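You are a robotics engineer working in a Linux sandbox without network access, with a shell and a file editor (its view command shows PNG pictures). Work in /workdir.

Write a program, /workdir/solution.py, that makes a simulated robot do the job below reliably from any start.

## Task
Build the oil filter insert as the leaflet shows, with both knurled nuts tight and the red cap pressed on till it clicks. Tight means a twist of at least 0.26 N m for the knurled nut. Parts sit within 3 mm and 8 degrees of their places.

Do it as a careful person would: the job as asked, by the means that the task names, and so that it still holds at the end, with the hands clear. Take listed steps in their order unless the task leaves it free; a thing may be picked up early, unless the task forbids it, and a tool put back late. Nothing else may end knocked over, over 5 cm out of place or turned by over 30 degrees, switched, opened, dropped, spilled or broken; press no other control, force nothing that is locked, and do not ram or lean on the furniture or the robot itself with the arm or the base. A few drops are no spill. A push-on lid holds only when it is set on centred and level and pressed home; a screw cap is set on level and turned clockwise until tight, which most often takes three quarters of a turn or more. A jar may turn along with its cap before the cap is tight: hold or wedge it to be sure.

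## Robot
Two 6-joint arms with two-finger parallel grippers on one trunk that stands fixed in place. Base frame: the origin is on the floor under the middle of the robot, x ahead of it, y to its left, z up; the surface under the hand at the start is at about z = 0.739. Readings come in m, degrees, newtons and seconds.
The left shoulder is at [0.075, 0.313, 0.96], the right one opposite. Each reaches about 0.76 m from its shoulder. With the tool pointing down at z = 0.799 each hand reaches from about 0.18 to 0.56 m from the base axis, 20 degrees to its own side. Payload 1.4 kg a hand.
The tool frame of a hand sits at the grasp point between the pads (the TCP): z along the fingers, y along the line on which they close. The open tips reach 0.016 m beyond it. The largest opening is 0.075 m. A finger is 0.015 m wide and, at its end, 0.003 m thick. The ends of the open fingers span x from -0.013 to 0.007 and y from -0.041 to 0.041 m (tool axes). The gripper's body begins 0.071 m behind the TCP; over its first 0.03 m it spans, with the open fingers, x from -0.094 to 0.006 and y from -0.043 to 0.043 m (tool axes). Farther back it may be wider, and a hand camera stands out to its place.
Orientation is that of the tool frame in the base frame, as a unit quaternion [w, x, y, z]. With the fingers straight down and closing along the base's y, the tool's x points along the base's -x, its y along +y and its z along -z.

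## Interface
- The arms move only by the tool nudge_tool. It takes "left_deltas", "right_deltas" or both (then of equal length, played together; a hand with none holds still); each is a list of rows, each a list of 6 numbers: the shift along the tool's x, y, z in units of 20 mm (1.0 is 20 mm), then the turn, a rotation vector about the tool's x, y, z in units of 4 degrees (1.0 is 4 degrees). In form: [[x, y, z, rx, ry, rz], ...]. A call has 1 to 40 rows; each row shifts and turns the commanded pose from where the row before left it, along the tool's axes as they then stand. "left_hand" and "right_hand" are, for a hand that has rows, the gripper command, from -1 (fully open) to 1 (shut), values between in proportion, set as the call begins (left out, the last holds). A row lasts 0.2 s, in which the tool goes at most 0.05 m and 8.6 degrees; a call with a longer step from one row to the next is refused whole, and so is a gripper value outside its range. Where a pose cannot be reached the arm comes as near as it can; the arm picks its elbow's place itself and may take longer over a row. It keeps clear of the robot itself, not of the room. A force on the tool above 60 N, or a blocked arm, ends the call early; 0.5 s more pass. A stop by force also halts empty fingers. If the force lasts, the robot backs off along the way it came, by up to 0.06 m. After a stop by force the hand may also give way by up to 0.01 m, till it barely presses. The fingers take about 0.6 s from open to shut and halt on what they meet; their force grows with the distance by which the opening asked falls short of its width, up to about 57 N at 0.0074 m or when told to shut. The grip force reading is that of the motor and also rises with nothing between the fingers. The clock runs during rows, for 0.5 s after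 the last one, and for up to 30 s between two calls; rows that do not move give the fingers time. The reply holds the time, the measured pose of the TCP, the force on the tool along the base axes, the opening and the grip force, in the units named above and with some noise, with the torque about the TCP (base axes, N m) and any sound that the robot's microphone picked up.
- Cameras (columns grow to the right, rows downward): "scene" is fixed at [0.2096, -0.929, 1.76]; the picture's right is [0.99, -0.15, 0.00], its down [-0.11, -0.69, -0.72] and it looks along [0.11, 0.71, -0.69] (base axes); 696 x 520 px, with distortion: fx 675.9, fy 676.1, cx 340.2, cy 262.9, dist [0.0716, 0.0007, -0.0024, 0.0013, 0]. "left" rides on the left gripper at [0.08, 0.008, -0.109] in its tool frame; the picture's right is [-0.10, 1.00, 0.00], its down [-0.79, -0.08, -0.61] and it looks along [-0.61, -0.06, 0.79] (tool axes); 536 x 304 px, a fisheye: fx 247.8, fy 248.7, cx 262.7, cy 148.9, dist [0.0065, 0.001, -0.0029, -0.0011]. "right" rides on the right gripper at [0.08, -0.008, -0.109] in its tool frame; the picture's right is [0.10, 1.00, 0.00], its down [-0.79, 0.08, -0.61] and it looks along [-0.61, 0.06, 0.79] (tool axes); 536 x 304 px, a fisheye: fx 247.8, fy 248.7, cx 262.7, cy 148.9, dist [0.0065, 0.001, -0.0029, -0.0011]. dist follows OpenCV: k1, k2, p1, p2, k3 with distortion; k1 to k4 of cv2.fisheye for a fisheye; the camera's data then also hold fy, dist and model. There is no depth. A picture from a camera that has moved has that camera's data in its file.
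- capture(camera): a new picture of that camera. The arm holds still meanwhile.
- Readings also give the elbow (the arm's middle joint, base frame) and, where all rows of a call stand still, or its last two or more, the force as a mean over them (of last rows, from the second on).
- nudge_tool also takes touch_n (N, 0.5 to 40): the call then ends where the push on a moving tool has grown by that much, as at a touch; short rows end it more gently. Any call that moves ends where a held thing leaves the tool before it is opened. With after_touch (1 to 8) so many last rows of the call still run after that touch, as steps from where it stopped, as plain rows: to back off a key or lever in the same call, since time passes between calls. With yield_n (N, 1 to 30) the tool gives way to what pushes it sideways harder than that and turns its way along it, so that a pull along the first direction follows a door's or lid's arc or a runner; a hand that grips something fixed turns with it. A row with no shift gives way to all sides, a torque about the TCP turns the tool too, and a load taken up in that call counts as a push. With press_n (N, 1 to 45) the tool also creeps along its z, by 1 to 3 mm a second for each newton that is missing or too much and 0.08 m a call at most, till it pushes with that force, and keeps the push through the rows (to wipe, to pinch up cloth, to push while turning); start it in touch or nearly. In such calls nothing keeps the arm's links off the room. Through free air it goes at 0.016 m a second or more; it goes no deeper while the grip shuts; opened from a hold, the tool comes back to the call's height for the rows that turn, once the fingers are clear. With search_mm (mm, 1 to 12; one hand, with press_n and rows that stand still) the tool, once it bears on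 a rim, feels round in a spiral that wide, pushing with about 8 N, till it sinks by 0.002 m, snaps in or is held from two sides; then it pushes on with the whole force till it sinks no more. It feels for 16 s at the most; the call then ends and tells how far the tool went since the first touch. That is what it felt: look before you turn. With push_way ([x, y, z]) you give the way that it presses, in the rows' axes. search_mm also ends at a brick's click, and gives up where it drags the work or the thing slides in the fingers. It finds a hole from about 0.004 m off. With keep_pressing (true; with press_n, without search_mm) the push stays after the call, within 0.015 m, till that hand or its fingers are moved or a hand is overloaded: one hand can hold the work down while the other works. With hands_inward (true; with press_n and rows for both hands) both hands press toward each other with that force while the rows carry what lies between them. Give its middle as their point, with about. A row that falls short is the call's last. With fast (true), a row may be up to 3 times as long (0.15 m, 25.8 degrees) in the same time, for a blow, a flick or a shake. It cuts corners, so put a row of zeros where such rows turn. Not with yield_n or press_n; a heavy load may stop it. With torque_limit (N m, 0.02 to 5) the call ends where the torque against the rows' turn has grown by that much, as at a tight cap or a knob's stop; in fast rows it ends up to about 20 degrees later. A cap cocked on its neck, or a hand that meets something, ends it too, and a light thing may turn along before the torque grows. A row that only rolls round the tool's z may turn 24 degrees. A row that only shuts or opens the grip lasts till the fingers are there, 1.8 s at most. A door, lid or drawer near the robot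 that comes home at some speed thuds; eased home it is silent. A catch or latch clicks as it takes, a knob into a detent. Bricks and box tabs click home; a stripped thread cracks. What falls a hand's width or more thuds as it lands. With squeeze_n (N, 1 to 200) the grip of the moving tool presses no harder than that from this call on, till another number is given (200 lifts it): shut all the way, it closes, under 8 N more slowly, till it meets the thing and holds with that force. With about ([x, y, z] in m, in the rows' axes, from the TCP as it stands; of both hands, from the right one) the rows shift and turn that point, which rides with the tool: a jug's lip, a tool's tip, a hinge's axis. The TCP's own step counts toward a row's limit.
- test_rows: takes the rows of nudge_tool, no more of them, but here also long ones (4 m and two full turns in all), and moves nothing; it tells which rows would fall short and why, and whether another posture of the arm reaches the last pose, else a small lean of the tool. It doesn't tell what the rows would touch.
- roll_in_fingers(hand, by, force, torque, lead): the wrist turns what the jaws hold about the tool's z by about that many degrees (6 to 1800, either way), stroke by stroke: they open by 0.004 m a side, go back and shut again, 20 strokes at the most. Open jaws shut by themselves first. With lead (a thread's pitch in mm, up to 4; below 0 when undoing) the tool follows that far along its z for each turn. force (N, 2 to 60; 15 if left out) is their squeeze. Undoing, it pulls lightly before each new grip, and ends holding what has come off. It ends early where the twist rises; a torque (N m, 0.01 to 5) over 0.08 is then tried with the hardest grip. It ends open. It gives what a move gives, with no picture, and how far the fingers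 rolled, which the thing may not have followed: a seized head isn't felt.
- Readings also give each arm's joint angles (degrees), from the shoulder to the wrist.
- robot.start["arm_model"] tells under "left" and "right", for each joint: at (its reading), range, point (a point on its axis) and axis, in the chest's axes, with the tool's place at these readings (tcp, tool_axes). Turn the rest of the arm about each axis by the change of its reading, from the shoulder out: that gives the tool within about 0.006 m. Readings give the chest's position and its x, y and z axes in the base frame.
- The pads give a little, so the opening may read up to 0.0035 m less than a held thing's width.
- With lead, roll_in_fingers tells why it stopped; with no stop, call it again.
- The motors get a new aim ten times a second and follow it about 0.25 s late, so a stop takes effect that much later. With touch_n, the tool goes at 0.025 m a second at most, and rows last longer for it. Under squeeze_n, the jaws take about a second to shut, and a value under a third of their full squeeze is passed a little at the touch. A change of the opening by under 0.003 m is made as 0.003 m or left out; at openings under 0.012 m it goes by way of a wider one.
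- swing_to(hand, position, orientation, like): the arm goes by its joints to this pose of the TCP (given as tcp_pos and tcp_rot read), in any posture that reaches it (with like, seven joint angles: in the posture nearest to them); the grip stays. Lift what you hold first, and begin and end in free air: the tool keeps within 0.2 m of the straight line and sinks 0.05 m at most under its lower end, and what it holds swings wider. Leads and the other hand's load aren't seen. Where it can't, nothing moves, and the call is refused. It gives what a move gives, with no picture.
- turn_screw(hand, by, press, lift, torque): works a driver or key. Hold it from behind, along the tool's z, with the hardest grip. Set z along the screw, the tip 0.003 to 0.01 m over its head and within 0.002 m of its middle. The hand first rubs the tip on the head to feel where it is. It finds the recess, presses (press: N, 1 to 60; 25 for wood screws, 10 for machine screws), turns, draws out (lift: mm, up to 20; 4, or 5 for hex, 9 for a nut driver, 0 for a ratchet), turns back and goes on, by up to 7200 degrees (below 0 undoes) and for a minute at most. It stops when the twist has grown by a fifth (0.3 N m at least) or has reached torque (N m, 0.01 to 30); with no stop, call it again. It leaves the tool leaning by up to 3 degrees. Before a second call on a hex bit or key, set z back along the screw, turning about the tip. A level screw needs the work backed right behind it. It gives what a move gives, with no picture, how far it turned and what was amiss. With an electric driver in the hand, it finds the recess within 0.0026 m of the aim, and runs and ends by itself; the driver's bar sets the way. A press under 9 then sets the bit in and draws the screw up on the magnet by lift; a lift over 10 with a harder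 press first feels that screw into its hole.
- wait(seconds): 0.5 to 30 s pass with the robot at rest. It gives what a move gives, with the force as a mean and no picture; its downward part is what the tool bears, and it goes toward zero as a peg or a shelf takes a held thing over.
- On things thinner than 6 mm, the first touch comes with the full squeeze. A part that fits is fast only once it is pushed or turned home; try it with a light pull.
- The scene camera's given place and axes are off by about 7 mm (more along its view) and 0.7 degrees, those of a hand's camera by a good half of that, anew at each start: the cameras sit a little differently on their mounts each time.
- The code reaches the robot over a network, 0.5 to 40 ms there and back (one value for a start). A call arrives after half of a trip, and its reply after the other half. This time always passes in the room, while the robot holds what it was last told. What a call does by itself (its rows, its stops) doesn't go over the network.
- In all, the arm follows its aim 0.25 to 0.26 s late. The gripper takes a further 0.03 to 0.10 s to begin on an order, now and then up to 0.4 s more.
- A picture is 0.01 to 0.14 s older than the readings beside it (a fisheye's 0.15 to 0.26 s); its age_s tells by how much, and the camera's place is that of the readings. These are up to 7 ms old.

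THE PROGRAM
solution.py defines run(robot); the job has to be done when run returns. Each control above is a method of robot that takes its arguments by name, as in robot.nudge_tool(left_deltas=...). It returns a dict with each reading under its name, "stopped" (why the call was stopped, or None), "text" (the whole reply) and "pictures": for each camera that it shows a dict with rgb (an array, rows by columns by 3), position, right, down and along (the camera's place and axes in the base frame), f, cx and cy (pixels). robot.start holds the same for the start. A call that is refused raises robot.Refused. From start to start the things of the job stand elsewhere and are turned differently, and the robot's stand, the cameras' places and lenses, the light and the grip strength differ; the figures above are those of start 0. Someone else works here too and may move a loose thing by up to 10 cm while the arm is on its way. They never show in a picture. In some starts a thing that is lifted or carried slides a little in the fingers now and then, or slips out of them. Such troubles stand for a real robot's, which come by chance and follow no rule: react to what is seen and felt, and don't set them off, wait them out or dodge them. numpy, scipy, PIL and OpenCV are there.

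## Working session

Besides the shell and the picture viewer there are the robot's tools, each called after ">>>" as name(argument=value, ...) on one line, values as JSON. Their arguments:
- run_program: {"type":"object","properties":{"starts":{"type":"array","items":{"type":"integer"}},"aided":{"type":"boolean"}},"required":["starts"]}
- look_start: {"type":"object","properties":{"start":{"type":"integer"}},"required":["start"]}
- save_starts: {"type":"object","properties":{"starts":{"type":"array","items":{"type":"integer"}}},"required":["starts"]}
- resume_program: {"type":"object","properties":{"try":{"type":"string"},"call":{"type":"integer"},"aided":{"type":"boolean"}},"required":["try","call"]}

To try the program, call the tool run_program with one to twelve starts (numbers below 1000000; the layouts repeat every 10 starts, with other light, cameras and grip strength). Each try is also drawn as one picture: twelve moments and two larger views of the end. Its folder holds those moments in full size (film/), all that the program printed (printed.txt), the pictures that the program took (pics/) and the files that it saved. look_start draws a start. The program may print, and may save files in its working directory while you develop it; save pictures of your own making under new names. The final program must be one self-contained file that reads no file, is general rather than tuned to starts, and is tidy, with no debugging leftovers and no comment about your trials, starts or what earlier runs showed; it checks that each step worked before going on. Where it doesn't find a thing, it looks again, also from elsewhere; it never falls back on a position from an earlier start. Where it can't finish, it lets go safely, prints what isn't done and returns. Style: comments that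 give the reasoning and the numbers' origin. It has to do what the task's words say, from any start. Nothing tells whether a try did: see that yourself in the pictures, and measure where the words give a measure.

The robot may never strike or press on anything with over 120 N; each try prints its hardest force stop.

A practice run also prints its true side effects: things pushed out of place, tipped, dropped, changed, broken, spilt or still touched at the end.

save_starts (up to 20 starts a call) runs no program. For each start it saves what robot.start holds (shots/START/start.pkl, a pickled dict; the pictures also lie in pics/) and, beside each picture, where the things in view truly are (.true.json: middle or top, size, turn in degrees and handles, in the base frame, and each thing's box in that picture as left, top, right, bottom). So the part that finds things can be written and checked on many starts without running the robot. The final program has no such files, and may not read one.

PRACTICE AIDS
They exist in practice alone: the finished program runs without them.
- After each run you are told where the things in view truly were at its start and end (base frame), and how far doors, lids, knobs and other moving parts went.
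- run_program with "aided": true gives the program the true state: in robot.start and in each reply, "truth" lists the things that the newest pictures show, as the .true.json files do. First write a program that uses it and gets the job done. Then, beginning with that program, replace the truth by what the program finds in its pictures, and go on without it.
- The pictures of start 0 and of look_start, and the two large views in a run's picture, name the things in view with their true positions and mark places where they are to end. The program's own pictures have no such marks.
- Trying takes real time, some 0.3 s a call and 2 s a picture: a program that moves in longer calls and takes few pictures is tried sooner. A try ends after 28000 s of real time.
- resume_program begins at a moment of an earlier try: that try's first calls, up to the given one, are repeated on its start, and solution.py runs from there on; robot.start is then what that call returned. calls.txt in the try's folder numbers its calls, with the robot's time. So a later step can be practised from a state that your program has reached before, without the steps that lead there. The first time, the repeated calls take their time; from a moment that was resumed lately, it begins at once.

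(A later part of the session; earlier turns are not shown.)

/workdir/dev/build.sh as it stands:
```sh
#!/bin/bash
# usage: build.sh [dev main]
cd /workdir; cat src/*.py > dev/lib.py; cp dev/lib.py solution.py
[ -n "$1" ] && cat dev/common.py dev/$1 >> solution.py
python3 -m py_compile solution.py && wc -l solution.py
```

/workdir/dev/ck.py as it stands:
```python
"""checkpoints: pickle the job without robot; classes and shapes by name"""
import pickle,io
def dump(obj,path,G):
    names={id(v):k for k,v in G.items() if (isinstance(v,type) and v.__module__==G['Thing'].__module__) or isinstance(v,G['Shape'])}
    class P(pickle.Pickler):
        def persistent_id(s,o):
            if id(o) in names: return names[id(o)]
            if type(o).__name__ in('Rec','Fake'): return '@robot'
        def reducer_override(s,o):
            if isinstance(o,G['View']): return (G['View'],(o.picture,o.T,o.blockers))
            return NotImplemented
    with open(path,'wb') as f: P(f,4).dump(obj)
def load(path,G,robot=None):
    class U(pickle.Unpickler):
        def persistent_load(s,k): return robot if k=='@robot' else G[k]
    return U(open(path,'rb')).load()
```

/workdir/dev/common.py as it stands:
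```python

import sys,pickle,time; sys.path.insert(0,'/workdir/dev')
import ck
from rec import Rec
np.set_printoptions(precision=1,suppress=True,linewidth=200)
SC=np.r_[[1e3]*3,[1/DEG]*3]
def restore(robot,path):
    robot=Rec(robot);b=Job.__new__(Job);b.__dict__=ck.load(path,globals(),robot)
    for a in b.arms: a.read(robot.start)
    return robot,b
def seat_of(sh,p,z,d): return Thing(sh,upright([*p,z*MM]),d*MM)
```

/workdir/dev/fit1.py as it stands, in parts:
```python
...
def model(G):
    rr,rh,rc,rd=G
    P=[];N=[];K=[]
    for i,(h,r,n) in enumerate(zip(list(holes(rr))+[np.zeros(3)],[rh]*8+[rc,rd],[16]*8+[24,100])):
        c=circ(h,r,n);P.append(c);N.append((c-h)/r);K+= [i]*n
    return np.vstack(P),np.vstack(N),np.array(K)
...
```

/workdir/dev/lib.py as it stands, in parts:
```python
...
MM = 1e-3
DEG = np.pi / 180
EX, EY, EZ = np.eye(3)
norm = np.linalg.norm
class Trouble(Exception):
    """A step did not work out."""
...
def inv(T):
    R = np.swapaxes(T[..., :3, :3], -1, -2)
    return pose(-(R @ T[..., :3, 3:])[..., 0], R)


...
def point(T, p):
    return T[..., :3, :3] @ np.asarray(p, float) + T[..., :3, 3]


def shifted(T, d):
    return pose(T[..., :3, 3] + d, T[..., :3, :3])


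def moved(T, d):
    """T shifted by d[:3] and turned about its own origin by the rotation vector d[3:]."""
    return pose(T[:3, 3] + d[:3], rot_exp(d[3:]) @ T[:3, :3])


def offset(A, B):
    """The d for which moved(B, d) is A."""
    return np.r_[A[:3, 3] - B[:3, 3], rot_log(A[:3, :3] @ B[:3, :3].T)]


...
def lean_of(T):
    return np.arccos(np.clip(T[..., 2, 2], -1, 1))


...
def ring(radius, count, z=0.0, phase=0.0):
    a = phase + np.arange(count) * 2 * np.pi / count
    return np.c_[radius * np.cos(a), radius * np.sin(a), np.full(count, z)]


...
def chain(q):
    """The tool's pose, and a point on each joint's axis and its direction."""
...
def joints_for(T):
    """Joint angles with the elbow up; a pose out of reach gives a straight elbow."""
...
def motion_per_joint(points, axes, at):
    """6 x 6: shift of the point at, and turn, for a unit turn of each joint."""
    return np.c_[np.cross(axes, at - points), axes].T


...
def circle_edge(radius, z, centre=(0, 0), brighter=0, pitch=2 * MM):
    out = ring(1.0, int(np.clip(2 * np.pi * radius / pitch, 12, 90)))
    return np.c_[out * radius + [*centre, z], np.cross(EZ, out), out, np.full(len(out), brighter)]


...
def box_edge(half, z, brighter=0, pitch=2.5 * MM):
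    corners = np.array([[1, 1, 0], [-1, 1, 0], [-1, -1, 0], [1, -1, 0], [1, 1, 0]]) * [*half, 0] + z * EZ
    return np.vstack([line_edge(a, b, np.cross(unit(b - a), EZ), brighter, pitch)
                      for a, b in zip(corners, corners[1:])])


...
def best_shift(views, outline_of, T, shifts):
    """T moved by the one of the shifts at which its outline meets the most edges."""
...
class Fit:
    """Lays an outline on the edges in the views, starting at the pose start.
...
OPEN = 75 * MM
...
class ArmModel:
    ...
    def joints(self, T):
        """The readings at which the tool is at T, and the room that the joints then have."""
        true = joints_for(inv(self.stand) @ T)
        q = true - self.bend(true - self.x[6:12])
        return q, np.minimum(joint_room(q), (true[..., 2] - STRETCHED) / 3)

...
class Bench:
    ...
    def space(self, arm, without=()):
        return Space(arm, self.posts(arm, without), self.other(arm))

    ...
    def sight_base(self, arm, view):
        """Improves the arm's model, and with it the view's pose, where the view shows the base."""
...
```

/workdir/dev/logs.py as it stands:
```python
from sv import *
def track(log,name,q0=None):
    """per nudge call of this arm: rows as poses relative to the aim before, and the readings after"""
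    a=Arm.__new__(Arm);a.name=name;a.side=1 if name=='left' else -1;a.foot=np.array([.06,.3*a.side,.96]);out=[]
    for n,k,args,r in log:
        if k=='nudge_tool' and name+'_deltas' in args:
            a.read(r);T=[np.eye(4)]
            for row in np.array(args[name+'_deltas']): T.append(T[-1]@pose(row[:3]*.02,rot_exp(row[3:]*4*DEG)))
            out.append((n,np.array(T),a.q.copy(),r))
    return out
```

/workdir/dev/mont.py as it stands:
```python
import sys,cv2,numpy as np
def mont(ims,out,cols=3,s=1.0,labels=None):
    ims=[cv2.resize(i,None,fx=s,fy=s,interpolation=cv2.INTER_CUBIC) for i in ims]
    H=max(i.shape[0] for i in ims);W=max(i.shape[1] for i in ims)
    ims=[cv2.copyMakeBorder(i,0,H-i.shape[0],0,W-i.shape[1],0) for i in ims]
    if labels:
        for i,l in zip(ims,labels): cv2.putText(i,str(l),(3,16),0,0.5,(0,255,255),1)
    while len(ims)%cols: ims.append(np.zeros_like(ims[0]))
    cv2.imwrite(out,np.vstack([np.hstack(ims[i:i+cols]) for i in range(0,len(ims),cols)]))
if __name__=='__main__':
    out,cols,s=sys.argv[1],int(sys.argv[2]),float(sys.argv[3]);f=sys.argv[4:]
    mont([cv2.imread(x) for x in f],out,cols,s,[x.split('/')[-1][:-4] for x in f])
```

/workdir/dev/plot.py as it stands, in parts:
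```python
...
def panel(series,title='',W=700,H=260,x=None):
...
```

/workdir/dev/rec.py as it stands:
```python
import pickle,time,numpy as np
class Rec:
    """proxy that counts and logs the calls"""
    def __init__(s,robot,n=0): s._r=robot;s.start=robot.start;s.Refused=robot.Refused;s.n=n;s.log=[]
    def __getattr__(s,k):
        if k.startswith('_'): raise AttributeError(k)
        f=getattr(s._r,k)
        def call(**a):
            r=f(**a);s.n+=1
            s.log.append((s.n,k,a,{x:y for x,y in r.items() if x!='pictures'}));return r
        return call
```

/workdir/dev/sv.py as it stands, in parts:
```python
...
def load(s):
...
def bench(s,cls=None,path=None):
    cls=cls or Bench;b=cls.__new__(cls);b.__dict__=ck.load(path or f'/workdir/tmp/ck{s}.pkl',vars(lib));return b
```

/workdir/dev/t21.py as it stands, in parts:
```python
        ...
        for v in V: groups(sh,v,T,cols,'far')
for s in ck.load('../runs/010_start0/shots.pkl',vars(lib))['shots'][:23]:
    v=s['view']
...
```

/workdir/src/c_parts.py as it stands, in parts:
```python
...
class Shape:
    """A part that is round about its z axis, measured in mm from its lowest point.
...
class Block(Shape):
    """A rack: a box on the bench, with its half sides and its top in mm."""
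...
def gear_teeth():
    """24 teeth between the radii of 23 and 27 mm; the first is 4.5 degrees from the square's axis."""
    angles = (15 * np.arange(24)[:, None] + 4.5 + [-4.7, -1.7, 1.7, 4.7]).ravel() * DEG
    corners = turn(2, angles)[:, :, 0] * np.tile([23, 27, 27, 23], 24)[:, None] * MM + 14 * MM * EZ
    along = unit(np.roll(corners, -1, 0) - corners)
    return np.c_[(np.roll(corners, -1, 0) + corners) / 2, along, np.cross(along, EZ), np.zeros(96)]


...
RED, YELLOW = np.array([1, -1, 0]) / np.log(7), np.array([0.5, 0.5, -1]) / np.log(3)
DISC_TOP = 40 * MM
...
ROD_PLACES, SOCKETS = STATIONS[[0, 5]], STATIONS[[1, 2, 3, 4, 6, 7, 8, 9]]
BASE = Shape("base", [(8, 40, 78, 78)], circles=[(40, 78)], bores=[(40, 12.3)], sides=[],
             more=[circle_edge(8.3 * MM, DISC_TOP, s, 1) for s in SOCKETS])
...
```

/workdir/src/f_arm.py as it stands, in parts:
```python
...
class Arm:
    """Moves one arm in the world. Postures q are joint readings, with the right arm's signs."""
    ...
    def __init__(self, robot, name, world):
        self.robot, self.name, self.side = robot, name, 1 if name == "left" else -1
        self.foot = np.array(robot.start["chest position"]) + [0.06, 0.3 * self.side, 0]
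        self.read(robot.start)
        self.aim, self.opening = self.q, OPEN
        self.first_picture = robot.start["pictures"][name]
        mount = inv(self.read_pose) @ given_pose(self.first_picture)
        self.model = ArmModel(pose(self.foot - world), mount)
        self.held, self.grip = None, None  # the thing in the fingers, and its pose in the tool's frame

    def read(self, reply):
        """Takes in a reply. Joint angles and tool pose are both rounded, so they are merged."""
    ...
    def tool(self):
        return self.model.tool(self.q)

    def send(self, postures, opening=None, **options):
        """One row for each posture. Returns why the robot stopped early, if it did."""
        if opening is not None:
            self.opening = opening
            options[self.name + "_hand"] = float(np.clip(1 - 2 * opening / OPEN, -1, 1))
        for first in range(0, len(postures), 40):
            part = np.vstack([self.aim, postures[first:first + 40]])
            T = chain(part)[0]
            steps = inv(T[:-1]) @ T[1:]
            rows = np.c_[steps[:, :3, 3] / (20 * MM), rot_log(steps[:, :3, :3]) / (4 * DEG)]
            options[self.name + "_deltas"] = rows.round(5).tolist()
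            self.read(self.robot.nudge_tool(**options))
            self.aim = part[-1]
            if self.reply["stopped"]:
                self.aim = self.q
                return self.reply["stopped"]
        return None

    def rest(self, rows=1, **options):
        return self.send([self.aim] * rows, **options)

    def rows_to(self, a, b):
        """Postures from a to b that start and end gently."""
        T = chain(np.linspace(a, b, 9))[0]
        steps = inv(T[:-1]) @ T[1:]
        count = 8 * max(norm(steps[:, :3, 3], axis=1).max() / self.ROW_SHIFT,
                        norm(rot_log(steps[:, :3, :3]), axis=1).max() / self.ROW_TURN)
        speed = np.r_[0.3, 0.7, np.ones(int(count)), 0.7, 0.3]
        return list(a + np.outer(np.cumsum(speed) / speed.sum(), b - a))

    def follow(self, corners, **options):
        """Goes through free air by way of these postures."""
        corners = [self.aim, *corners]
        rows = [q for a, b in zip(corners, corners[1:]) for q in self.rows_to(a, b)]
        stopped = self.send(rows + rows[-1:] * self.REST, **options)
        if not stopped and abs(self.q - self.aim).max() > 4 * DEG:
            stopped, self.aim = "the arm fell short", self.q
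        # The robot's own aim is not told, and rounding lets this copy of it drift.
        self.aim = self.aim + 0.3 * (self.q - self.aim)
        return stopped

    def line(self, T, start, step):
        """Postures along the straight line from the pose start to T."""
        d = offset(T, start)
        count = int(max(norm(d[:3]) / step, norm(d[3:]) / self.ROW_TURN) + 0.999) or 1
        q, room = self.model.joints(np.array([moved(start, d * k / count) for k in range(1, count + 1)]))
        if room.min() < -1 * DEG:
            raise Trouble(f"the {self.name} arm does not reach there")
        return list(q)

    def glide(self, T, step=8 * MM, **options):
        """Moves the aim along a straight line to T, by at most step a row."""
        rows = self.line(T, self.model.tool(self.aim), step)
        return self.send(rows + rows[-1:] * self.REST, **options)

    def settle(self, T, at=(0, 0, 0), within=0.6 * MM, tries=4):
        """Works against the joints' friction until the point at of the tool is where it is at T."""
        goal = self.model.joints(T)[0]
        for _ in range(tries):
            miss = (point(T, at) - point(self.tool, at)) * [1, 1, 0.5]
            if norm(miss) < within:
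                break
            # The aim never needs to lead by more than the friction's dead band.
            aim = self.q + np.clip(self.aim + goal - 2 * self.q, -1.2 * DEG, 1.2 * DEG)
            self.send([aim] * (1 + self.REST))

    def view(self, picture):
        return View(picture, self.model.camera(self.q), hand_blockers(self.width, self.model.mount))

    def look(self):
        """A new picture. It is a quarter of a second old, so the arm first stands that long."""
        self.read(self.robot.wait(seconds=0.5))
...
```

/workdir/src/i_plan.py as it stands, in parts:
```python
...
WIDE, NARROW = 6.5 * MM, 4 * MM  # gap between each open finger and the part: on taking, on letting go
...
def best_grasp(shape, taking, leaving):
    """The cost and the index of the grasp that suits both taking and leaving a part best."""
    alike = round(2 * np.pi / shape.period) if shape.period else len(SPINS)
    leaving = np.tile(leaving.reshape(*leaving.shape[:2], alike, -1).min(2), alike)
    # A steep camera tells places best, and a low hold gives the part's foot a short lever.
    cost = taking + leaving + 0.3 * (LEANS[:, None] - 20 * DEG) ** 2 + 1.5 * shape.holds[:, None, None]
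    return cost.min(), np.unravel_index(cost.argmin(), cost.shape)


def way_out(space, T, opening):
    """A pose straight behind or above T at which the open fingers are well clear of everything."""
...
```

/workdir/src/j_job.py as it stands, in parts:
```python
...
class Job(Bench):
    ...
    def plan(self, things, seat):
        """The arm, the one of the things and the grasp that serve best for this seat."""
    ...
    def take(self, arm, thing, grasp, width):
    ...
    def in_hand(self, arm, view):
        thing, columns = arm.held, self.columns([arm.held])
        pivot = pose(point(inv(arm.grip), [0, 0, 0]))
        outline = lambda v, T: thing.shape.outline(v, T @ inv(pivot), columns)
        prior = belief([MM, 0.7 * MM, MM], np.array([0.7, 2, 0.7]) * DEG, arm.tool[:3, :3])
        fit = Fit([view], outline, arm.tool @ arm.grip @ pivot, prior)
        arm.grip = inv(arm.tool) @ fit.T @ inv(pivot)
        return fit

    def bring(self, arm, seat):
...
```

View /workdir/tmp/m.png

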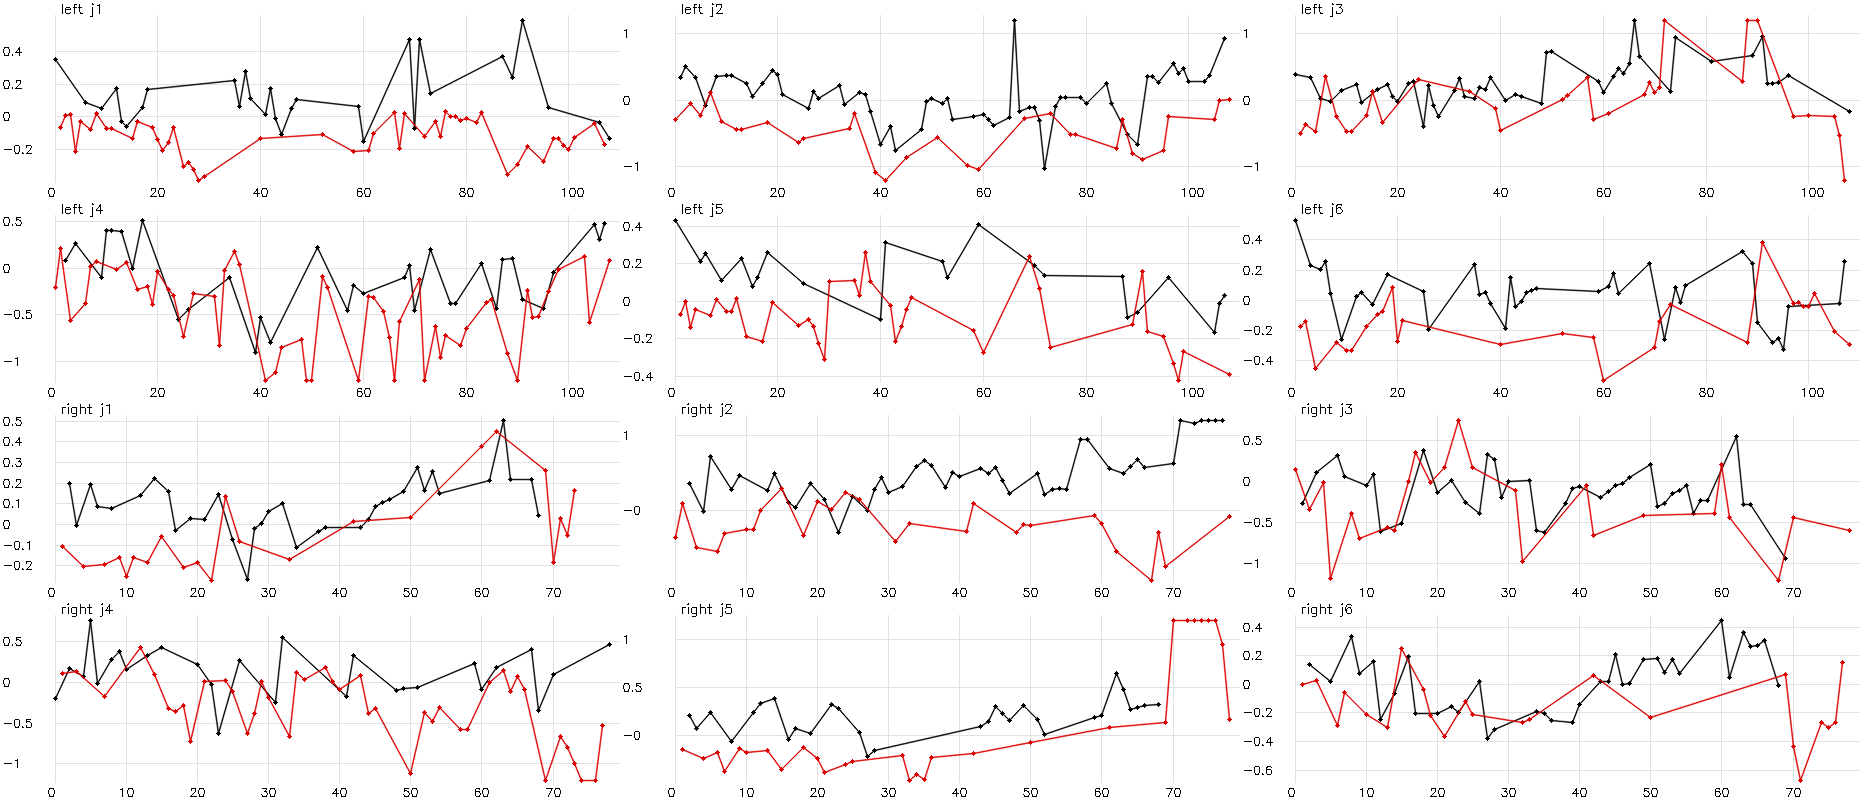

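```bash
cd /workdir; python3 - <<'E'
s=open('src/c_parts.py').read()
a=s.index('BASE = Shape');b=s.index('STOWAGE')
s=s[:a]+'''BASE = Shape("base", [(8, 40, 78, 78)], circles=[(40, 78)], bores=[(40, 12.5)], sides=[],
             more=[circle_edge(8.5 * MM, DISC_TOP, s, 1) for s in SOCKETS])
BASE_FOOT = Block("base", (90, 90), 8, 90)
ROD = Shape("rod", [(0, 116, 4, 4), (116, 122, 4, 2)], circles=[(122, 2)])
RACK = Block("candle rack", (52.7, 52.7), 24, 90)
HOLDER = Block("shaft holder", (26, 84), 32, 180)
BUSH = Shape("bush", [(0, 2, 10, 12), (2, 17, 12, 12), (17, 29, 18, 17.6)], sides=[1, 2],
             circles=[(2, 12), (17, 18), (29, 17.6)], bores=[(29, 8.4)], face=29, holds=[23], floor=17)
SHAFT = Shape("shaft", [(0, 26, 7, 7), (26, 32, 12, 12), (32, 106, 9, 9), (106, 138, 7, 7),
                        (138, 151, 6, 6), (151, 161, 2.5, 2.5)], sides=[0, 1, 2, 3],
              circles=[(26, 12), (32, 12), (106, 9), (138, 7)], holds=[50, 70, 92, 122], period=90)
CANDLE = Shape("candle", [(0, 16, 8, 8), (16, 24, 11, 11), (24, 108, 10.5, 10.5), (108, 116, 11, 11),
                          (116, 119, 7, 7), (119, 127, 7, 3)],
               circles=[(16, 11), (24, 11), (108, 11), (116, 11), (116, 7), (127, 3)], holds=[55, 78, 98, 112])
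TUBE = Shape("tube", [(0, 100, 8, 8)], circles=[(0, 8), (100, 8)], bores=[(100, 5.2)], holds=[50, 70, 83, 94])
PLATE = Shape("top plate", [(0, 6, 75, 75), (6, 22, 17.5, 17.5)], circles=[(6, 75), (22, 17.5)],
              bores=[(22, 7.6)], sides=[1], face=6, holds=[15], floor=6, period=180,
              more=[circle_edge(7.6 * MM, 6 * MM, s) for s in SOCKETS]
              + [circle_edge(r * MM, 6 * MM, s) for s in ROD_PLACES for r in (4.6, 9.3)],
              paint=(np.vstack([ring(7 * MM, 6, 6 * MM) + [*s, 0] for s in ROD_PLACES]), YELLOW))
NUT = Shape("nut", [(0, 3.5, 8.5, 8.5), (3.5, 16, 13, 12.8)], circles=[(3.5, 13), (16, 12.8)],
            bores=[(16, 4.2)], sides=[1], face=16, holds=[9])
GEAR_HOLE = box_edge((5.7 * MM, 5.7 * MM), 14 * MM, 1, 0.8 * MM)
GEAR = Shape("gear", [(0, 14, 27, 27)], circles=[(14, 24)], sides=[], face=14, holds=[8], period=90,
             more=[GEAR_HOLE], close_up=[GEAR_HOLE, gear_teeth()])
CAP = Shape("cap", [(0, 13, 9, 9), (13, 15, 9, 7)], circles=[(0, 9), (13, 9)], sides=[0], face=13, holds=[8],
            paint=(ring(5 * MM, 8, 15 * MM), RED))
'''+s[b:]
open('src/c_parts.py','w').write(s)

s=open('src/f_arm.py').read()
s=s.replace('''        self.aim, self.opening = self.q, OPEN
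''','''        self.aim, self.opening = self.q, OPEN
        # A joint stays behind its aim by its slack, which friction takes up to the width of its
        # dead band, and by its droop under a load.
        self.band, self.slack, self.droop = np.zeros((3, 6))
''')
s=s.replace('''            self.aim = part[-1]
            if self.reply["stopped"]:
                self.aim = self.q
                return self.reply["stopped"]
        return None
''','''            self.aim = part[-1]
            for step in np.diff(part, axis=0):
                self.slack = np.clip(self.slack + step, -self.band, self.band)
            if self.reply["stopped"]:
                self.forget_aim()
                return self.reply["stopped"]
        return None

    def forget_aim(self):
        """After a stop, the robot aims at where the arm is."""
        self.aim, (self.slack, self.droop) = self.q, np.zeros((2, 6))

    def measure_friction(self):
        """Rocks all joints in free air; what they lose on the way back is twice the dead band."""
        middle, ends = self.aim, []
        for side in (1, -1):
            self.send(list(np.linspace(self.aim, middle + side * 1.5 * DEG, 7)[[1, 2, 3, 4, 5, 6, 6, 6, 6]]))
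            ends.append(self.aim - self.q)
        self.band = np.clip((ends[0] - ends[1]) / 2, 0, 1 * DEG)
        self.slack = -self.band

    @property
    def target(self):
        """Where the tool would be if nothing touched it."""
        return self.model.tool(self.aim - self.slack - self.droop)
''')
s=s.replace('''            stopped, self.aim = "the arm fell short", self.q
        # The robot's own aim is not told, and rounding lets this copy of it drift.
        self.aim = self.aim + 0.3 * (self.q - self.aim)
''','''            stopped = "the arm fell short"
            self.forget_aim()
        # The robot's own aim is not told, and rounding lets this copy of it drift.
        self.aim = self.aim + (0.1 if self.held else 0.4) * (self.q + self.slack - self.aim)
        self.droop = self.aim - self.slack - self.q
''')
a=s.index("    def line(self");b=s.index("    def view(self")
s=s[:a]+'''    def line(self, T, start, step):
        """Poses along the straight line from the pose start to T."""
        d = offset(T, start)
        count = int(max(norm(d[:3]) / step, norm(d[3:]) / self.ROW_TURN) + 0.999) or 1
        return [moved(start, d * k / count) for k in range(1, count + 1)]

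    def trace(self, poses, **options):
        """Takes the tool through the poses, one a row, with the aim leading by the dead band."""
        q, room = self.model.joints(np.array([self.target, *poses]))
        if room[1:].min() < min(room[0], 0) - 1 * DEG:
            raise Trouble(f"the {self.name} arm does not reach there")
        rows, slack = [], self.slack
        for posture, step in zip(q[1:], np.diff(q, axis=0)):
            slack = np.clip(slack + 8 * step, -self.band, self.band)
            rows.append(self.aim - self.slack + posture - q[0] + slack)
        return self.send(rows + rows[-1:] * self.REST, **options)

    def glide(self, T, step=8 * MM, **options):
        """Goes along a straight line to T, by at most step a row."""
        return self.trace(self.line(T, self.target, step), **options)

    def settle(self, T, at=(0, 0, 0), within=0.5 * MM, tries=4):
        """In free air, glides to T until the point at of the tool is where it is meant to be."""
        for _ in range(tries):
            self.droop = np.clip(self.aim - self.slack - self.q, -1.5 * DEG, 1.5 * DEG)
            if norm((point(T, at) - point(self.tool, at)) * [1, 1, 0.4]) < within:
                break
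            self.glide(T, 4 * MM)

'''+s[b:]
open('src/f_arm.py','w').write(s)

s=open('src/i_plan.py').read()
s=s.replace("+ 1.5 * shape.holds","+ 6 * shape.holds")
open('src/i_plan.py','w').write(s)

s=open('src/j_job.py').read()
s=s.replace('''        fit = Fit([view], outline, arm.tool @ arm.grip @ pivot, prior)
''','''        expected = arm.tool @ arm.grip @ pivot
        slid, _ = best_shift([view], outline, expected, np.outer(np.arange(-30, 3.1, 0.5) * MM, expected[:3, 2]))
        fit, other = (Fit([view], outline, T, prior) for T in (expected, slid))
        fit = other if other.support > fit.support + 0.04 else fit
''')
s+='''
    def put(self, arm, seat):
        goal = self.bring(arm, seat)
        view = arm.look()
        self.sight_base(arm, view)
        self.in_hand(arm, view)
        above = lambda height: shifted(goal, height * EZ) @ inv(arm.grip)
        miss = lambda: offset(arm.tool @ arm.grip, goal)
        arm.settle(above(seat.depth + 3 * MM), arm.grip[:3, 3])
        note('hover', miss())
        arm.glide(above(seat.depth - 9 * MM), 2 * MM)
        note('in', miss())
        if miss()[2] > seat.depth - 4 * MM:
            t = np.linspace(0, 1, 34)
            spiral = np.c_[t * np.cos(t * 6 * np.pi), t * np.sin(t * 6 * np.pi), 0 * t] * 6 * MM
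            arm.trace([*shifted(above(seat.depth - 7 * MM), spiral), above(seat.depth - 9 * MM)])
            note('spiral', miss())
        if miss()[2] > seat.depth - 4 * MM:
            raise Trouble("not in")
        arm.glide(above(-6 * MM), 3 * MM)
        note('home', miss(), arm.reply[arm.name + '_ft_force'])
        return goal

    def let_go(self, arm, T):
        arm.glide(arm.tool)
        arm.rest(4, opening=arm.width + 2 * NARROW + 2 * MM)
        arm.held.T, arm.held = T, None
        arm.glide(way_out(self.space(arm), arm.tool, arm.opening))
'''
open('src/j_job.py','w').write(s)
E
cat >> dev/common.py <<'E'
def note(tag,d,*more): print(' ',tag,(d*SC)[:3],*more,end='')
SHOTS=[]
def record(b):
    look=Arm.look
    def l2(a):
        v=look(a);SHOTS.append(dict(n=a.robot.n,arm=a.name,view=v,T0=v.T,tool=a.tool,width=a.width,things=[(t.shape,next((x.tool@x.grip for x in b.arms if x.held is t),t.T)) for t in b.things],k=b.things.index(a.held) if a.held else None,truth=a.robot.log[-1][3].get('truth')));return v
    Arm.look=l2
def save(robot): ck.dump(dict(shots=SHOTS,log=robot.log),'shots.pkl',globals())
def checkpoint(robot,b):
    d=dict(b.__dict__,views=[]);ck.dump(d,'ck%d.pkl'%robot.n,globals())
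E
cat > dev/main_a.py <<'E'
def run(robot):
    robot,b=restore(robot,'/workdir/tmp/ck4.pkl');robot.n=96;record(b);S=seat_of;done=[]
    seats=[S(BUSH,(0,0),23,17),S(SHAFT,(0,0),26,26)]+[S(CANDLE,p,24,16) for p in sorted(SOCKETS.tolist(),key=lambda p:-p[0])]+[S(TUBE,p,40,122) for p in ROD_PLACES]+[S(PLATE,(0,0),140,47)]
    try:
      for a in b.arms: a.band,a.slack,a.droop=np.zeros((3,6));a.measure_friction();print(a.band/DEG*100)
      for seat in seats:
        arm,th,g,w=b.plan([t for t in b.things if t.shape is seat.shape and t not in done],seat)
        b.take(arm,th,g,w);g0=arm.grip;print(robot.n,th.shape.name,arm.name[0],'%.0f'%(180-lean_of(g)/DEG),end='')
        f=b.in_hand(arm,arm.look());note('grip',offset(arm.grip,g0),int(f.support*100))
        b.let_go(arm,b.put(arm,seat));done.append(th);checkpoint(robot,b);print()
    finally: save(robot)
E
dev/build.sh main_a.py
```

```text
1432 solution.py
```

>>> resume_program(try="009_start4", call=96, aided=true)

```text
start 4: the program crashed; ended at 260 s after 27 calls; force stops 0; side effects: none; picture: runs/011_start4/film.png
truly, at the start (base frame, m): filter candle middle [0.325, 0.239, 0.807], turned -107.0 degrees; filter candle middle [0.378, 0.223, 0.807], turned -107.0 degrees; filter candle middle [0.308, 0.186, 0.807], turned -107.0 degrees; filter candle middle [0.362, 0.169, 0.807], turned -107.0 degrees; filter candle middle [0.452, -0.162, 0.807], turned -92.0 degrees; filter candle middle [0.508, -0.164, 0.807], turned -92.0 degrees; filter candle middle [0.45, -0.218, 0.807], turned -92.0 degrees; filter candle middle [0.506, -0.22, 0.807], turned -92.0 degrees; distance tube middle [0.415, 0.426, 0.818], turned -75.0 degrees; distance tube middle [0.444, 0.314, 0.818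], turned -75.0 degrees; bronze bush middle [0.561, 0.118, 0.75], turned -82.0 degrees; drive shaft middle [0.43, 0.37, 0.822], turned -75.0 degrees; top plate middle [0.439, -0.354, 0.747], turned -99.0 degrees; gear wheel middle [0.305, -0.095, 0.743], turned -133.0 degrees; retaining cap middle [0.326, 0.014, 0.743], turned -164.0 degrees; knurled nut middle [0.303, -0.349, 0.744], turned 39.0 degrees
truly, at the end (base frame, m): filter candle middle [0.325, 0.239, 0.807], turned -107.0 degrees; filter candle middle [0.378, 0.223, 0.807], turned -107.0 degrees; filter candle middle [0.308, 0.186, 0.807], turned -107.0 degrees; filter candle middle [0.362, 0.169, 0.807], turned -107.0 degrees; filter candle middle [0.452, -0.162, 0.807], turned -92.0 degrees; filter candle middle [0.508, -0.164, 0.807], turned -92.0 degrees; filter candle middle [0.45, -0.218, 0.807], turned -92.0 degrees; filter candle middle [0.506, -0.22, 0.807], turned -92.0 degrees; distance tube middle [0.415, 0.426, 0.818], turned -75.0 degrees; distance tube middle [0.444, 0.314, 0.818], turned -75.0 degrees; bronze bush middle [0.476, -0.005, 0.773], turned -86.0 degrees; drive shaft middle [0.43, 0.37, 0.822], turned -75.0 degrees; top plate middle [0.439, -0.354, 0.747], turned -99.0 degrees; gear wheel middle [0.305, -0.095, 0.743], turned -133.0 degrees; retaining cap middle [0.326, 0.014, 0.743], turned -164.0 degrees; knurled nut middle [0.303, -0.349, 0.744], turned 39.0 degrees
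[12.6 38.9  0.  12.4 17.  31. ]
[29.8  0.8 31.3  5.6 40.7 18.5]
110 bush l 20  grip [-0.9 -1.9  0.6] 74  hover [ 0.4 -0.  19.5]  in [ 0.2 -0.5 10.2]  home [-0.2 -2.  -0.1] [0.6, 0.7, 0.8]
Traceback (most recent call last):
  File "solution.py", line 1429, in run
    b.take(arm,th,g,w);g0=arm.grip;print(robot.n,th.shape.name,arm.name[0],'%.0f'%(180-lean_of(g)/DEG),end='')
    ~~~~~~^^^^^^^^^^^^
  File "solution.py", line 1339, in take
    self.go(arm, arm.model.joints(near)[0], opening=opening)
    ~~~~~~~^^^^^^^^^^^^^^^^^^^^^^^^^^^^^^^^^^^^^^^^^^^^^^^^^
  File "solution.py", line 1075, in go
    raise Trouble(f"the {arm.name} arm finds no clear way")
<run_path>.Trouble: the left arm finds no clear way
```

```bash
cd /workdir/dev; cat > t23.py <<'E'
from logs import *
d=ck.load('../runs/011_start4/shots.pkl',vars(lib));b=bench(4)
for a in b.arms:
    A=chain(a.aim)[0];print('start',(a.aim-a.q)/DEG);q0=a.q
    for n,T,q,r in track(d['log'],a.name)[:16]:
        A=A@T[-1];Q=joints_for(A);Tq,p,ax=chain(q);tau=motion_per_joint(p,ax,Tq[:3,3]).T@np.r_[r[a.name+'_ft_force'],r[a.name+'_ft_torque']]
        print(n,len(T)-1,r['clock'],'dq',((q-q0)/DEG).round(1),'aim-q',(Q-q)/DEG,'tau',tau);q0=q
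E
python3 t23.py
```

```text
start [0. 0. 0. 0. 0. 0.]
97 9 208.7 dq [1.4 1.  1.1 1.8 1.3 1.2] aim-q [ 0.13  0.53  0.42 -0.3   0.23  0.27] tau [-0.05  0.04  0.23  0.16  0.04  0.01]
98 9 211.1 dq [-2.7 -2.2 -3.2 -2.8 -2.7 -2.4] aim-q [-0.12 -0.24  0.62 -0.54 -0.11 -0.35] tau [ 0.22  0.37  0.44  0.13 -0.09  0.05]
101 26 221.5 dq [-46.2  59.9 -36.3 -14.7   1.   -1.4] aim-q [-0.06  1.06 -1.06  0.16  0.05 -0.2 ] tau [ 0.46  0.25  0.89  0.86 -0.16  0.07]
104 10 225.1 dq [-0.1  4.1  3.  -7.5 -0.1 -0.1] aim-q [-0.08  0.97 -0.41  0.07  0.18 -0.38] tau [-0.14 -0.15  0.09  0.18  0.08 -0.03]
105 4 226.4 dq [ 0.   0.  -0.2  0.5  0.1 -0.4] aim-q [-0.14  0.12  0.43 -0.59  0.2  -0.2 ] tau [ 0.17 -0.1  -0.13 -0.08 -0.03  0.03]
106 4 227.7 dq [-0.  -0.   1.  -0.8  0.1  0.7] aim-q [-0.19  0.04  0.27 -0.46  0.1  -0.09] tau [ 0.17 -0.41 -0.54 -0.35 -0.05  0.01]
107 4 229.1 dq [-0.   0.  -0.1  0.3 -0.3 -0.9] aim-q [-0.21 -0.04  0.22 -0.36 -0.01 -0.3 ] tau [ 0.51 -0.33 -0.07  0.07 -0.14  0.09]
108 4 230.4 dq [-0.2 -0.  -0.  -0.3  0.4  0.7] aim-q [-0.08 -0.1   0.18 -0.44  0.17  0.01] tau [-0.11 -0.03 -0.58 -0.6   0.02 -0.  ]
109 6 232.3 dq [-0.  -0.3  0.6 -0.4  0.   0.1] aim-q [-0.06  0.18 -0.4  -0.02  0.17 -0.08] tau [-0.    0.15  0.28  0.2  -0.05  0.01]
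110 6 234.0 dq [-0.1 -0.1 -1.3  2.5 -0.   0.2] aim-q [-0.12 -0.94  0.8  -1.13  0.35  0.1 ] tau [ 0.07  0.57 -0.12 -0.4  -0.05  0.02]
113 23 244.4 dq [-16.2  -6.3   1.6   6.2  -4.1 -10.7] aim-q [ 0.1   0.58 -1.01  0.04  0.3  -0.22] tau [-0.09  1.03  0.97  0.49  0.01 -0.01]
116 5 247.1 dq [ 0.1  1.3 -1.2 -0.2 -0.1 -0.2] aim-q [ 0.18 -0.03  0.05 -0.58  0.42 -0.25] tau [-0.17  0.23 -0.01 -0.12  0.06 -0.02]
117 4 248.4 dq [ 0.1 -0.7  1.2 -0.5  0.2 -0.2] aim-q [ 0.12 -0.72 -0.04 -0.69  0.38 -0.05] tau [ 0.19  0.12 -0.44 -0.53 -0.08 -0.02]
118 4 249.7 dq [-0.1  0.   0.2 -0.5 -0.1  0.8] aim-q [-0.07  0.12 -0.36 -0.27  0.09 -0.07] tau [ 0.05  0.06 -0.33 -0.38 -0.   -0.05]
119 9 252.0 dq [ 0.1  0.7  0.7 -1.4  0.3 -1. ] aim-q [ 0.08  0.29 -0.16 -0.55  0.14 -0.34] tau [ 0.22  0.64  0.97  0.71 -0.06  0.05]
120 8 254.2 dq [-0.2  0.8  0.9 -1.8 -0.  -0.1] aim-q [-0.02  0.58  0.14 -1.07  0.2  -0.28] tau [ 0.43 -0.44 -0.27 -0.07 -0.1   0.06]
start [0. 0. 0. 0. 0. 0.]
99 9 213.4 dq [1.2 0.9 1.5 1.4 1.5 1.5] aim-q [ 0.29  0.59  0.02  0.15 -0.05 -0.03] tau [-0.23 -0.01 -0.18 -0.13  0.07 -0.01]
100 9 215.7 dq [-2.4 -3.  -2.4 -2.9 -2.2 -2.6] aim-q [-0.3   0.57 -0.61  0.04 -0.86 -0.4 ] tau [-0.3   0.48  0.45  0.07  0.16 -0.05]
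```

```bash
cd /workdir; cat > dev/main_b.py <<'E'
def run(robot):
    robot,b=restore(robot,'/workdir/tmp/ck4.pkl');out=[]
    for a in b.arms:
        q0=a.aim;D=[]
        for st,n in ((.25,8),(1.,4)):
          for sg in (1,-1,1,-1):
            for k in range(n):
                a.send([a.aim+sg*st*DEG*np.array([1,1,-1,1,1,1])]*4);D.append((a.aim-q0,a.q-q0,a.q,a.reply[a.name+'_ft_force'],a.reply[a.name+'_ft_torque']))
        out.append(D)
    pickle.dump(out,open('d.pkl','wb'))
E
dev/build.sh main_b.py
```

```text
1431 solution.py
```

>>> resume_program(try="009_start4", call=96, aided=true)

```text
start 4: the program crashed; ended at 208 s after 1 calls; force stops 0; side effects: none; picture: runs/012_start4/film.png
truly, at the start (base frame, m): filter candle middle [0.325, 0.239, 0.807], turned -107.0 degrees; filter candle middle [0.378, 0.223, 0.807], turned -107.0 degrees; filter candle middle [0.308, 0.186, 0.807], turned -107.0 degrees; filter candle middle [0.362, 0.169, 0.807], turned -107.0 degrees; filter candle middle [0.452, -0.162, 0.807], turned -92.0 degrees; filter candle middle [0.508, -0.164, 0.807], turned -92.0 degrees; filter candle middle [0.45, -0.218, 0.807], turned -92.0 degrees; filter candle middle [0.506, -0.22, 0.807], turned -92.0 degrees; distance tube middle [0.415, 0.426, 0.818], turned -75.0 degrees; distance tube middle [0.444, 0.314, 0.818], turned -75.0 degrees; bronze bush middle [0.561, 0.118, 0.75], turned -82.0 degrees; drive shaft middle [0.43, 0.37, 0.822], turned -75.0 degrees; top plate middle [0.439, -0.354, 0.747], turned -99.0 degrees; gear wheel middle [0.305, -0.095, 0.743], turned -133.0 degrees; retaining cap middle [0.326, 0.014, 0.743], turned -164.0 degrees; knurled nut middle [0.303, -0.349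, 0.744], turned 39.0 degrees
truly, at the end (base frame, m): filter candle middle [0.325, 0.239, 0.807], turned -107.0 degrees; filter candle middle [0.378, 0.223, 0.807], turned -107.0 degrees; filter candle middle [0.308, 0.186, 0.807], turned -107.0 degrees; filter candle middle [0.362, 0.169, 0.807], turned -107.0 degrees; filter candle middle [0.452, -0.162, 0.807], turned -92.0 degrees; filter candle middle [0.508, -0.164, 0.807], turned -92.0 degrees; filter candle middle [0.45, -0.218, 0.807], turned -92.0 degrees; filter candle middle [0.506, -0.22, 0.807], turned -92.0 degrees; distance tube middle [0.415, 0.426, 0.818], turned -75.0 degrees; distance tube middle [0.444, 0.314, 0.818], turned -75.0 degrees; bronze bush middle [0.561, 0.118, 0.75], turned -82.0 degrees; drive shaft middle [0.43, 0.37, 0.822], turned -75.0 degrees; top plate middle [0.439, -0.354, 0.747], turned -99.0 degrees; gear wheel middle [0.305, -0.095, 0.743], turned -133.0 degrees; retaining cap middle [0.326, 0.014, 0.743], turned -164.0 degrees; knurled nut middle [0.303, -0.349, 0.744], turned 39.0 degrees
Traceback (most recent call last):
  File "solution.py", line 1429, in run
    a.send([a.aim+sg*st*DEG*np.array([1,1,-1,1,1,1])]*4);D.append((a.aim-q0,a.q-q0,a.q,a.reply[a.name+'_ft_force'],a.reply[a.name+'_ft_torque']))
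    ~~~~~~^^^^^^^^^^^^^^^^^^^^^^^^^^^^^^^^^^^^^^^^^^^^^^
  File "solution.py", line 835, in send
    self.slack = np.clip(self.slack + step, -self.band, self.band)
                         ^^^^^^^^^^
AttributeError: 'Arm' object has no attribute 'slack'
```

```bash
cd /workdir/dev; cat > t24.py <<'E'
from sv import *
import plot
ps=[]
for D in pickle.load(open('../runs/012_start4/d.pkl','rb')):
    A=np.array([d[0] for d in D])/DEG;Q=np.array([d[1] for d in D])/DEG;tau=[]
    for d in D: T,p,ax=chain(d[2]);tau.append(motion_per_joint(p,ax,T[:3,3]).T@np.r_[d[3],d[4]])
    for j in range(6): ps.append(plot.panel([A[:,j]-Q[:,j],A[:,j]/8],'j%d'%(j+1),620,220))
plot.save(ps,'../tmp/m.png',3)
E
python3 t24.py
```

```text
Traceback (most recent call last):
  File "/workdir/dev/t24.py", line 4, in <module>
    for D in pickle.load(open('../runs/012_start4/d.pkl','rb')):
                         ~~~~^^^^^^^^^^^^^^^^^^^^^^^^^^^^^^^^^
FileNotFoundError: [Errno 2] No such file or directory: '../runs/012_start4/d.pkl'
```

View /workdir/tmp/m.png

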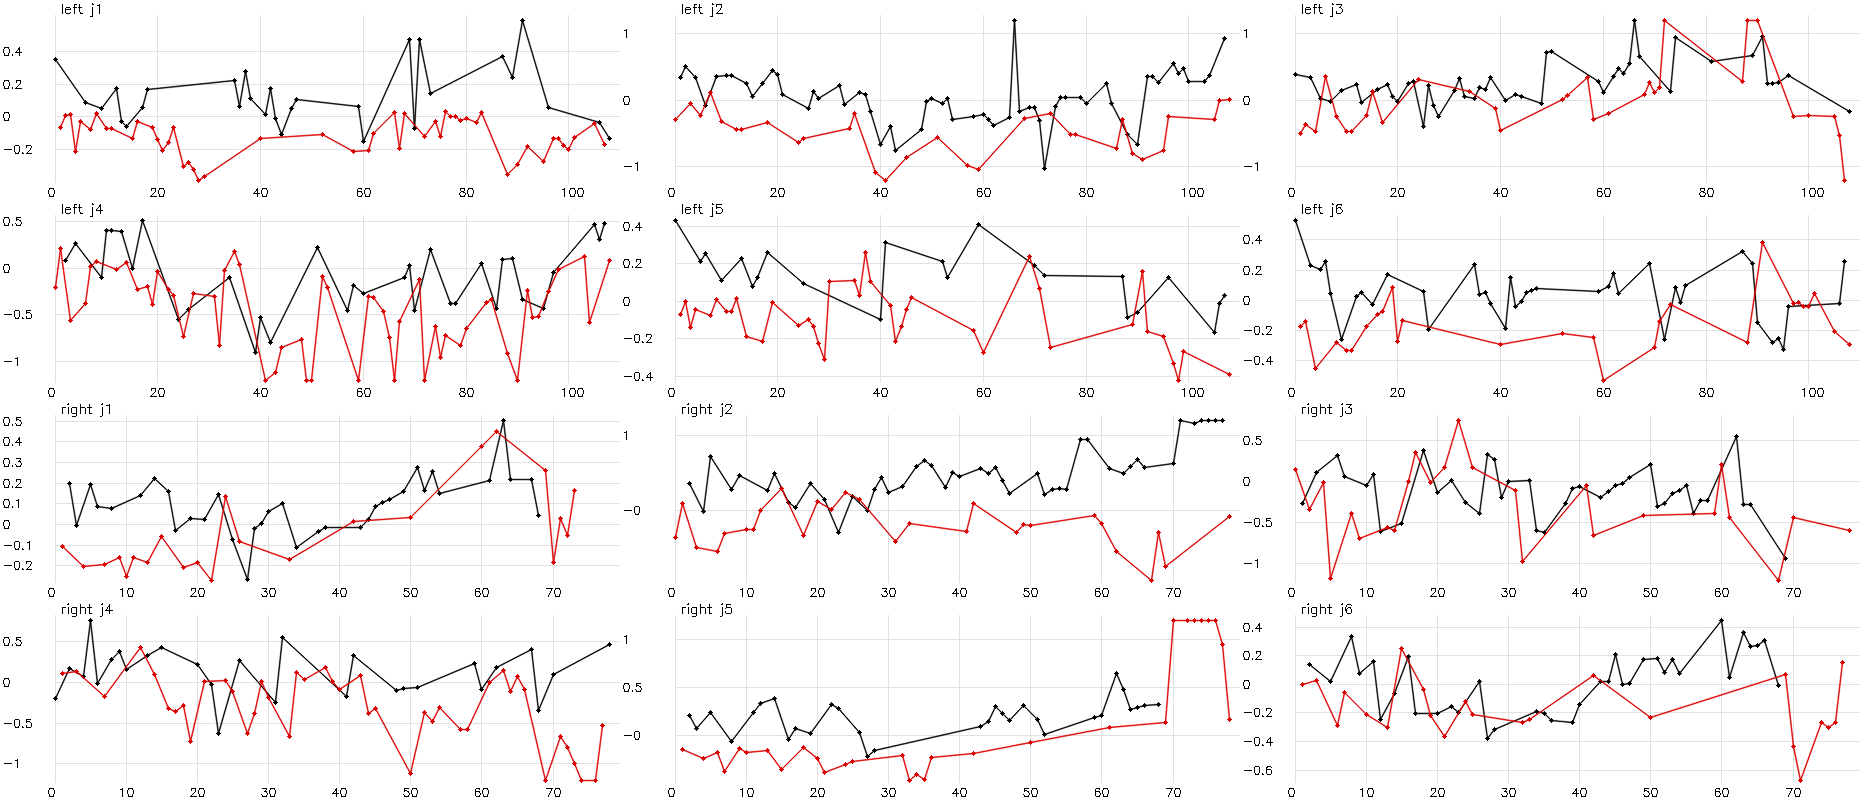

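```bash
cd /workdir; sed -i 's/^    for a in b.arms: a.read(robot.start)/    for a in b.arms:\n        a.read(robot.start)\n        for k in("band","slack","droop"): a.__dict__.setdefault(k,np.zeros(6))/' dev/common.py; dev/build.sh main_b.py; sed -i s/012_/013_/ dev/t24.py
```

```text
1433 solution.py
```

>>> resume_program(try="009_start4", call=96, aided=true)

```text
start 4: the program ran to its end; ended at 333 s after 96 calls; force stops 0; side effects: none; picture: runs/013_start4/film.png
truly, at the start (base frame, m): filter candle middle [0.325, 0.239, 0.807], turned -107.0 degrees; filter candle middle [0.378, 0.223, 0.807], turned -107.0 degrees; filter candle middle [0.308, 0.186, 0.807], turned -107.0 degrees; filter candle middle [0.362, 0.169, 0.807], turned -107.0 degrees; filter candle middle [0.452, -0.162, 0.807], turned -92.0 degrees; filter candle middle [0.508, -0.164, 0.807], turned -92.0 degrees; filter candle middle [0.45, -0.218, 0.807], turned -92.0 degrees; filter candle middle [0.506, -0.22, 0.807], turned -92.0 degrees; distance tube middle [0.415, 0.426, 0.818], turned -75.0 degrees; distance tube middle [0.444, 0.314, 0.818], turned -75.0 degrees; bronze bush middle [0.561, 0.118, 0.75], turned -82.0 degrees; drive shaft middle [0.43, 0.37, 0.822], turned -75.0 degrees; top plate middle [0.439, -0.354, 0.747], turned -99.0 degrees; gear wheel middle [0.305, -0.095, 0.743], turned -133.0 degrees; retaining cap middle [0.326, 0.014, 0.743], turned -164.0 degrees; knurled nut middle [0.303, -0.349, 0.744], turned 39.0 degrees
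truly, at the end (base frame, m): filter candle middle [0.325, 0.239, 0.807], turned -107.0 degrees; filter candle middle [0.378, 0.223, 0.807], turned -107.0 degrees; filter candle middle [0.308, 0.186, 0.807], turned -107.0 degrees; filter candle middle [0.362, 0.169, 0.807], turned -107.0 degrees; filter candle middle [0.452, -0.162, 0.807], turned -92.0 degrees; filter candle middle [0.508, -0.164, 0.807], turned -92.0 degrees; filter candle middle [0.45, -0.218, 0.807], turned -92.0 degrees; filter candle middle [0.506, -0.22, 0.807], turned -92.0 degrees; distance tube middle [0.415, 0.426, 0.818], turned -75.0 degrees; distance tube middle [0.444, 0.314, 0.818], turned -75.0 degrees; bronze bush middle [0.561, 0.118, 0.75], turned -82.0 degrees; drive shaft middle [0.43, 0.37, 0.822], turned -75.0 degrees; top plate middle [0.439, -0.354, 0.747], turned -99.0 degrees; gear wheel middle [0.305, -0.095, 0.743], turned -133.0 degrees; retaining cap middle [0.326, 0.014, 0.743], turned -164.0 degrees; knurled nut middle [0.303, -0.349, 0.744], turned 39.0 degrees
```

```bash
cd /workdir/dev; rm ../tmp/m.png; python3 t24.py
```

```text
(no output)
```

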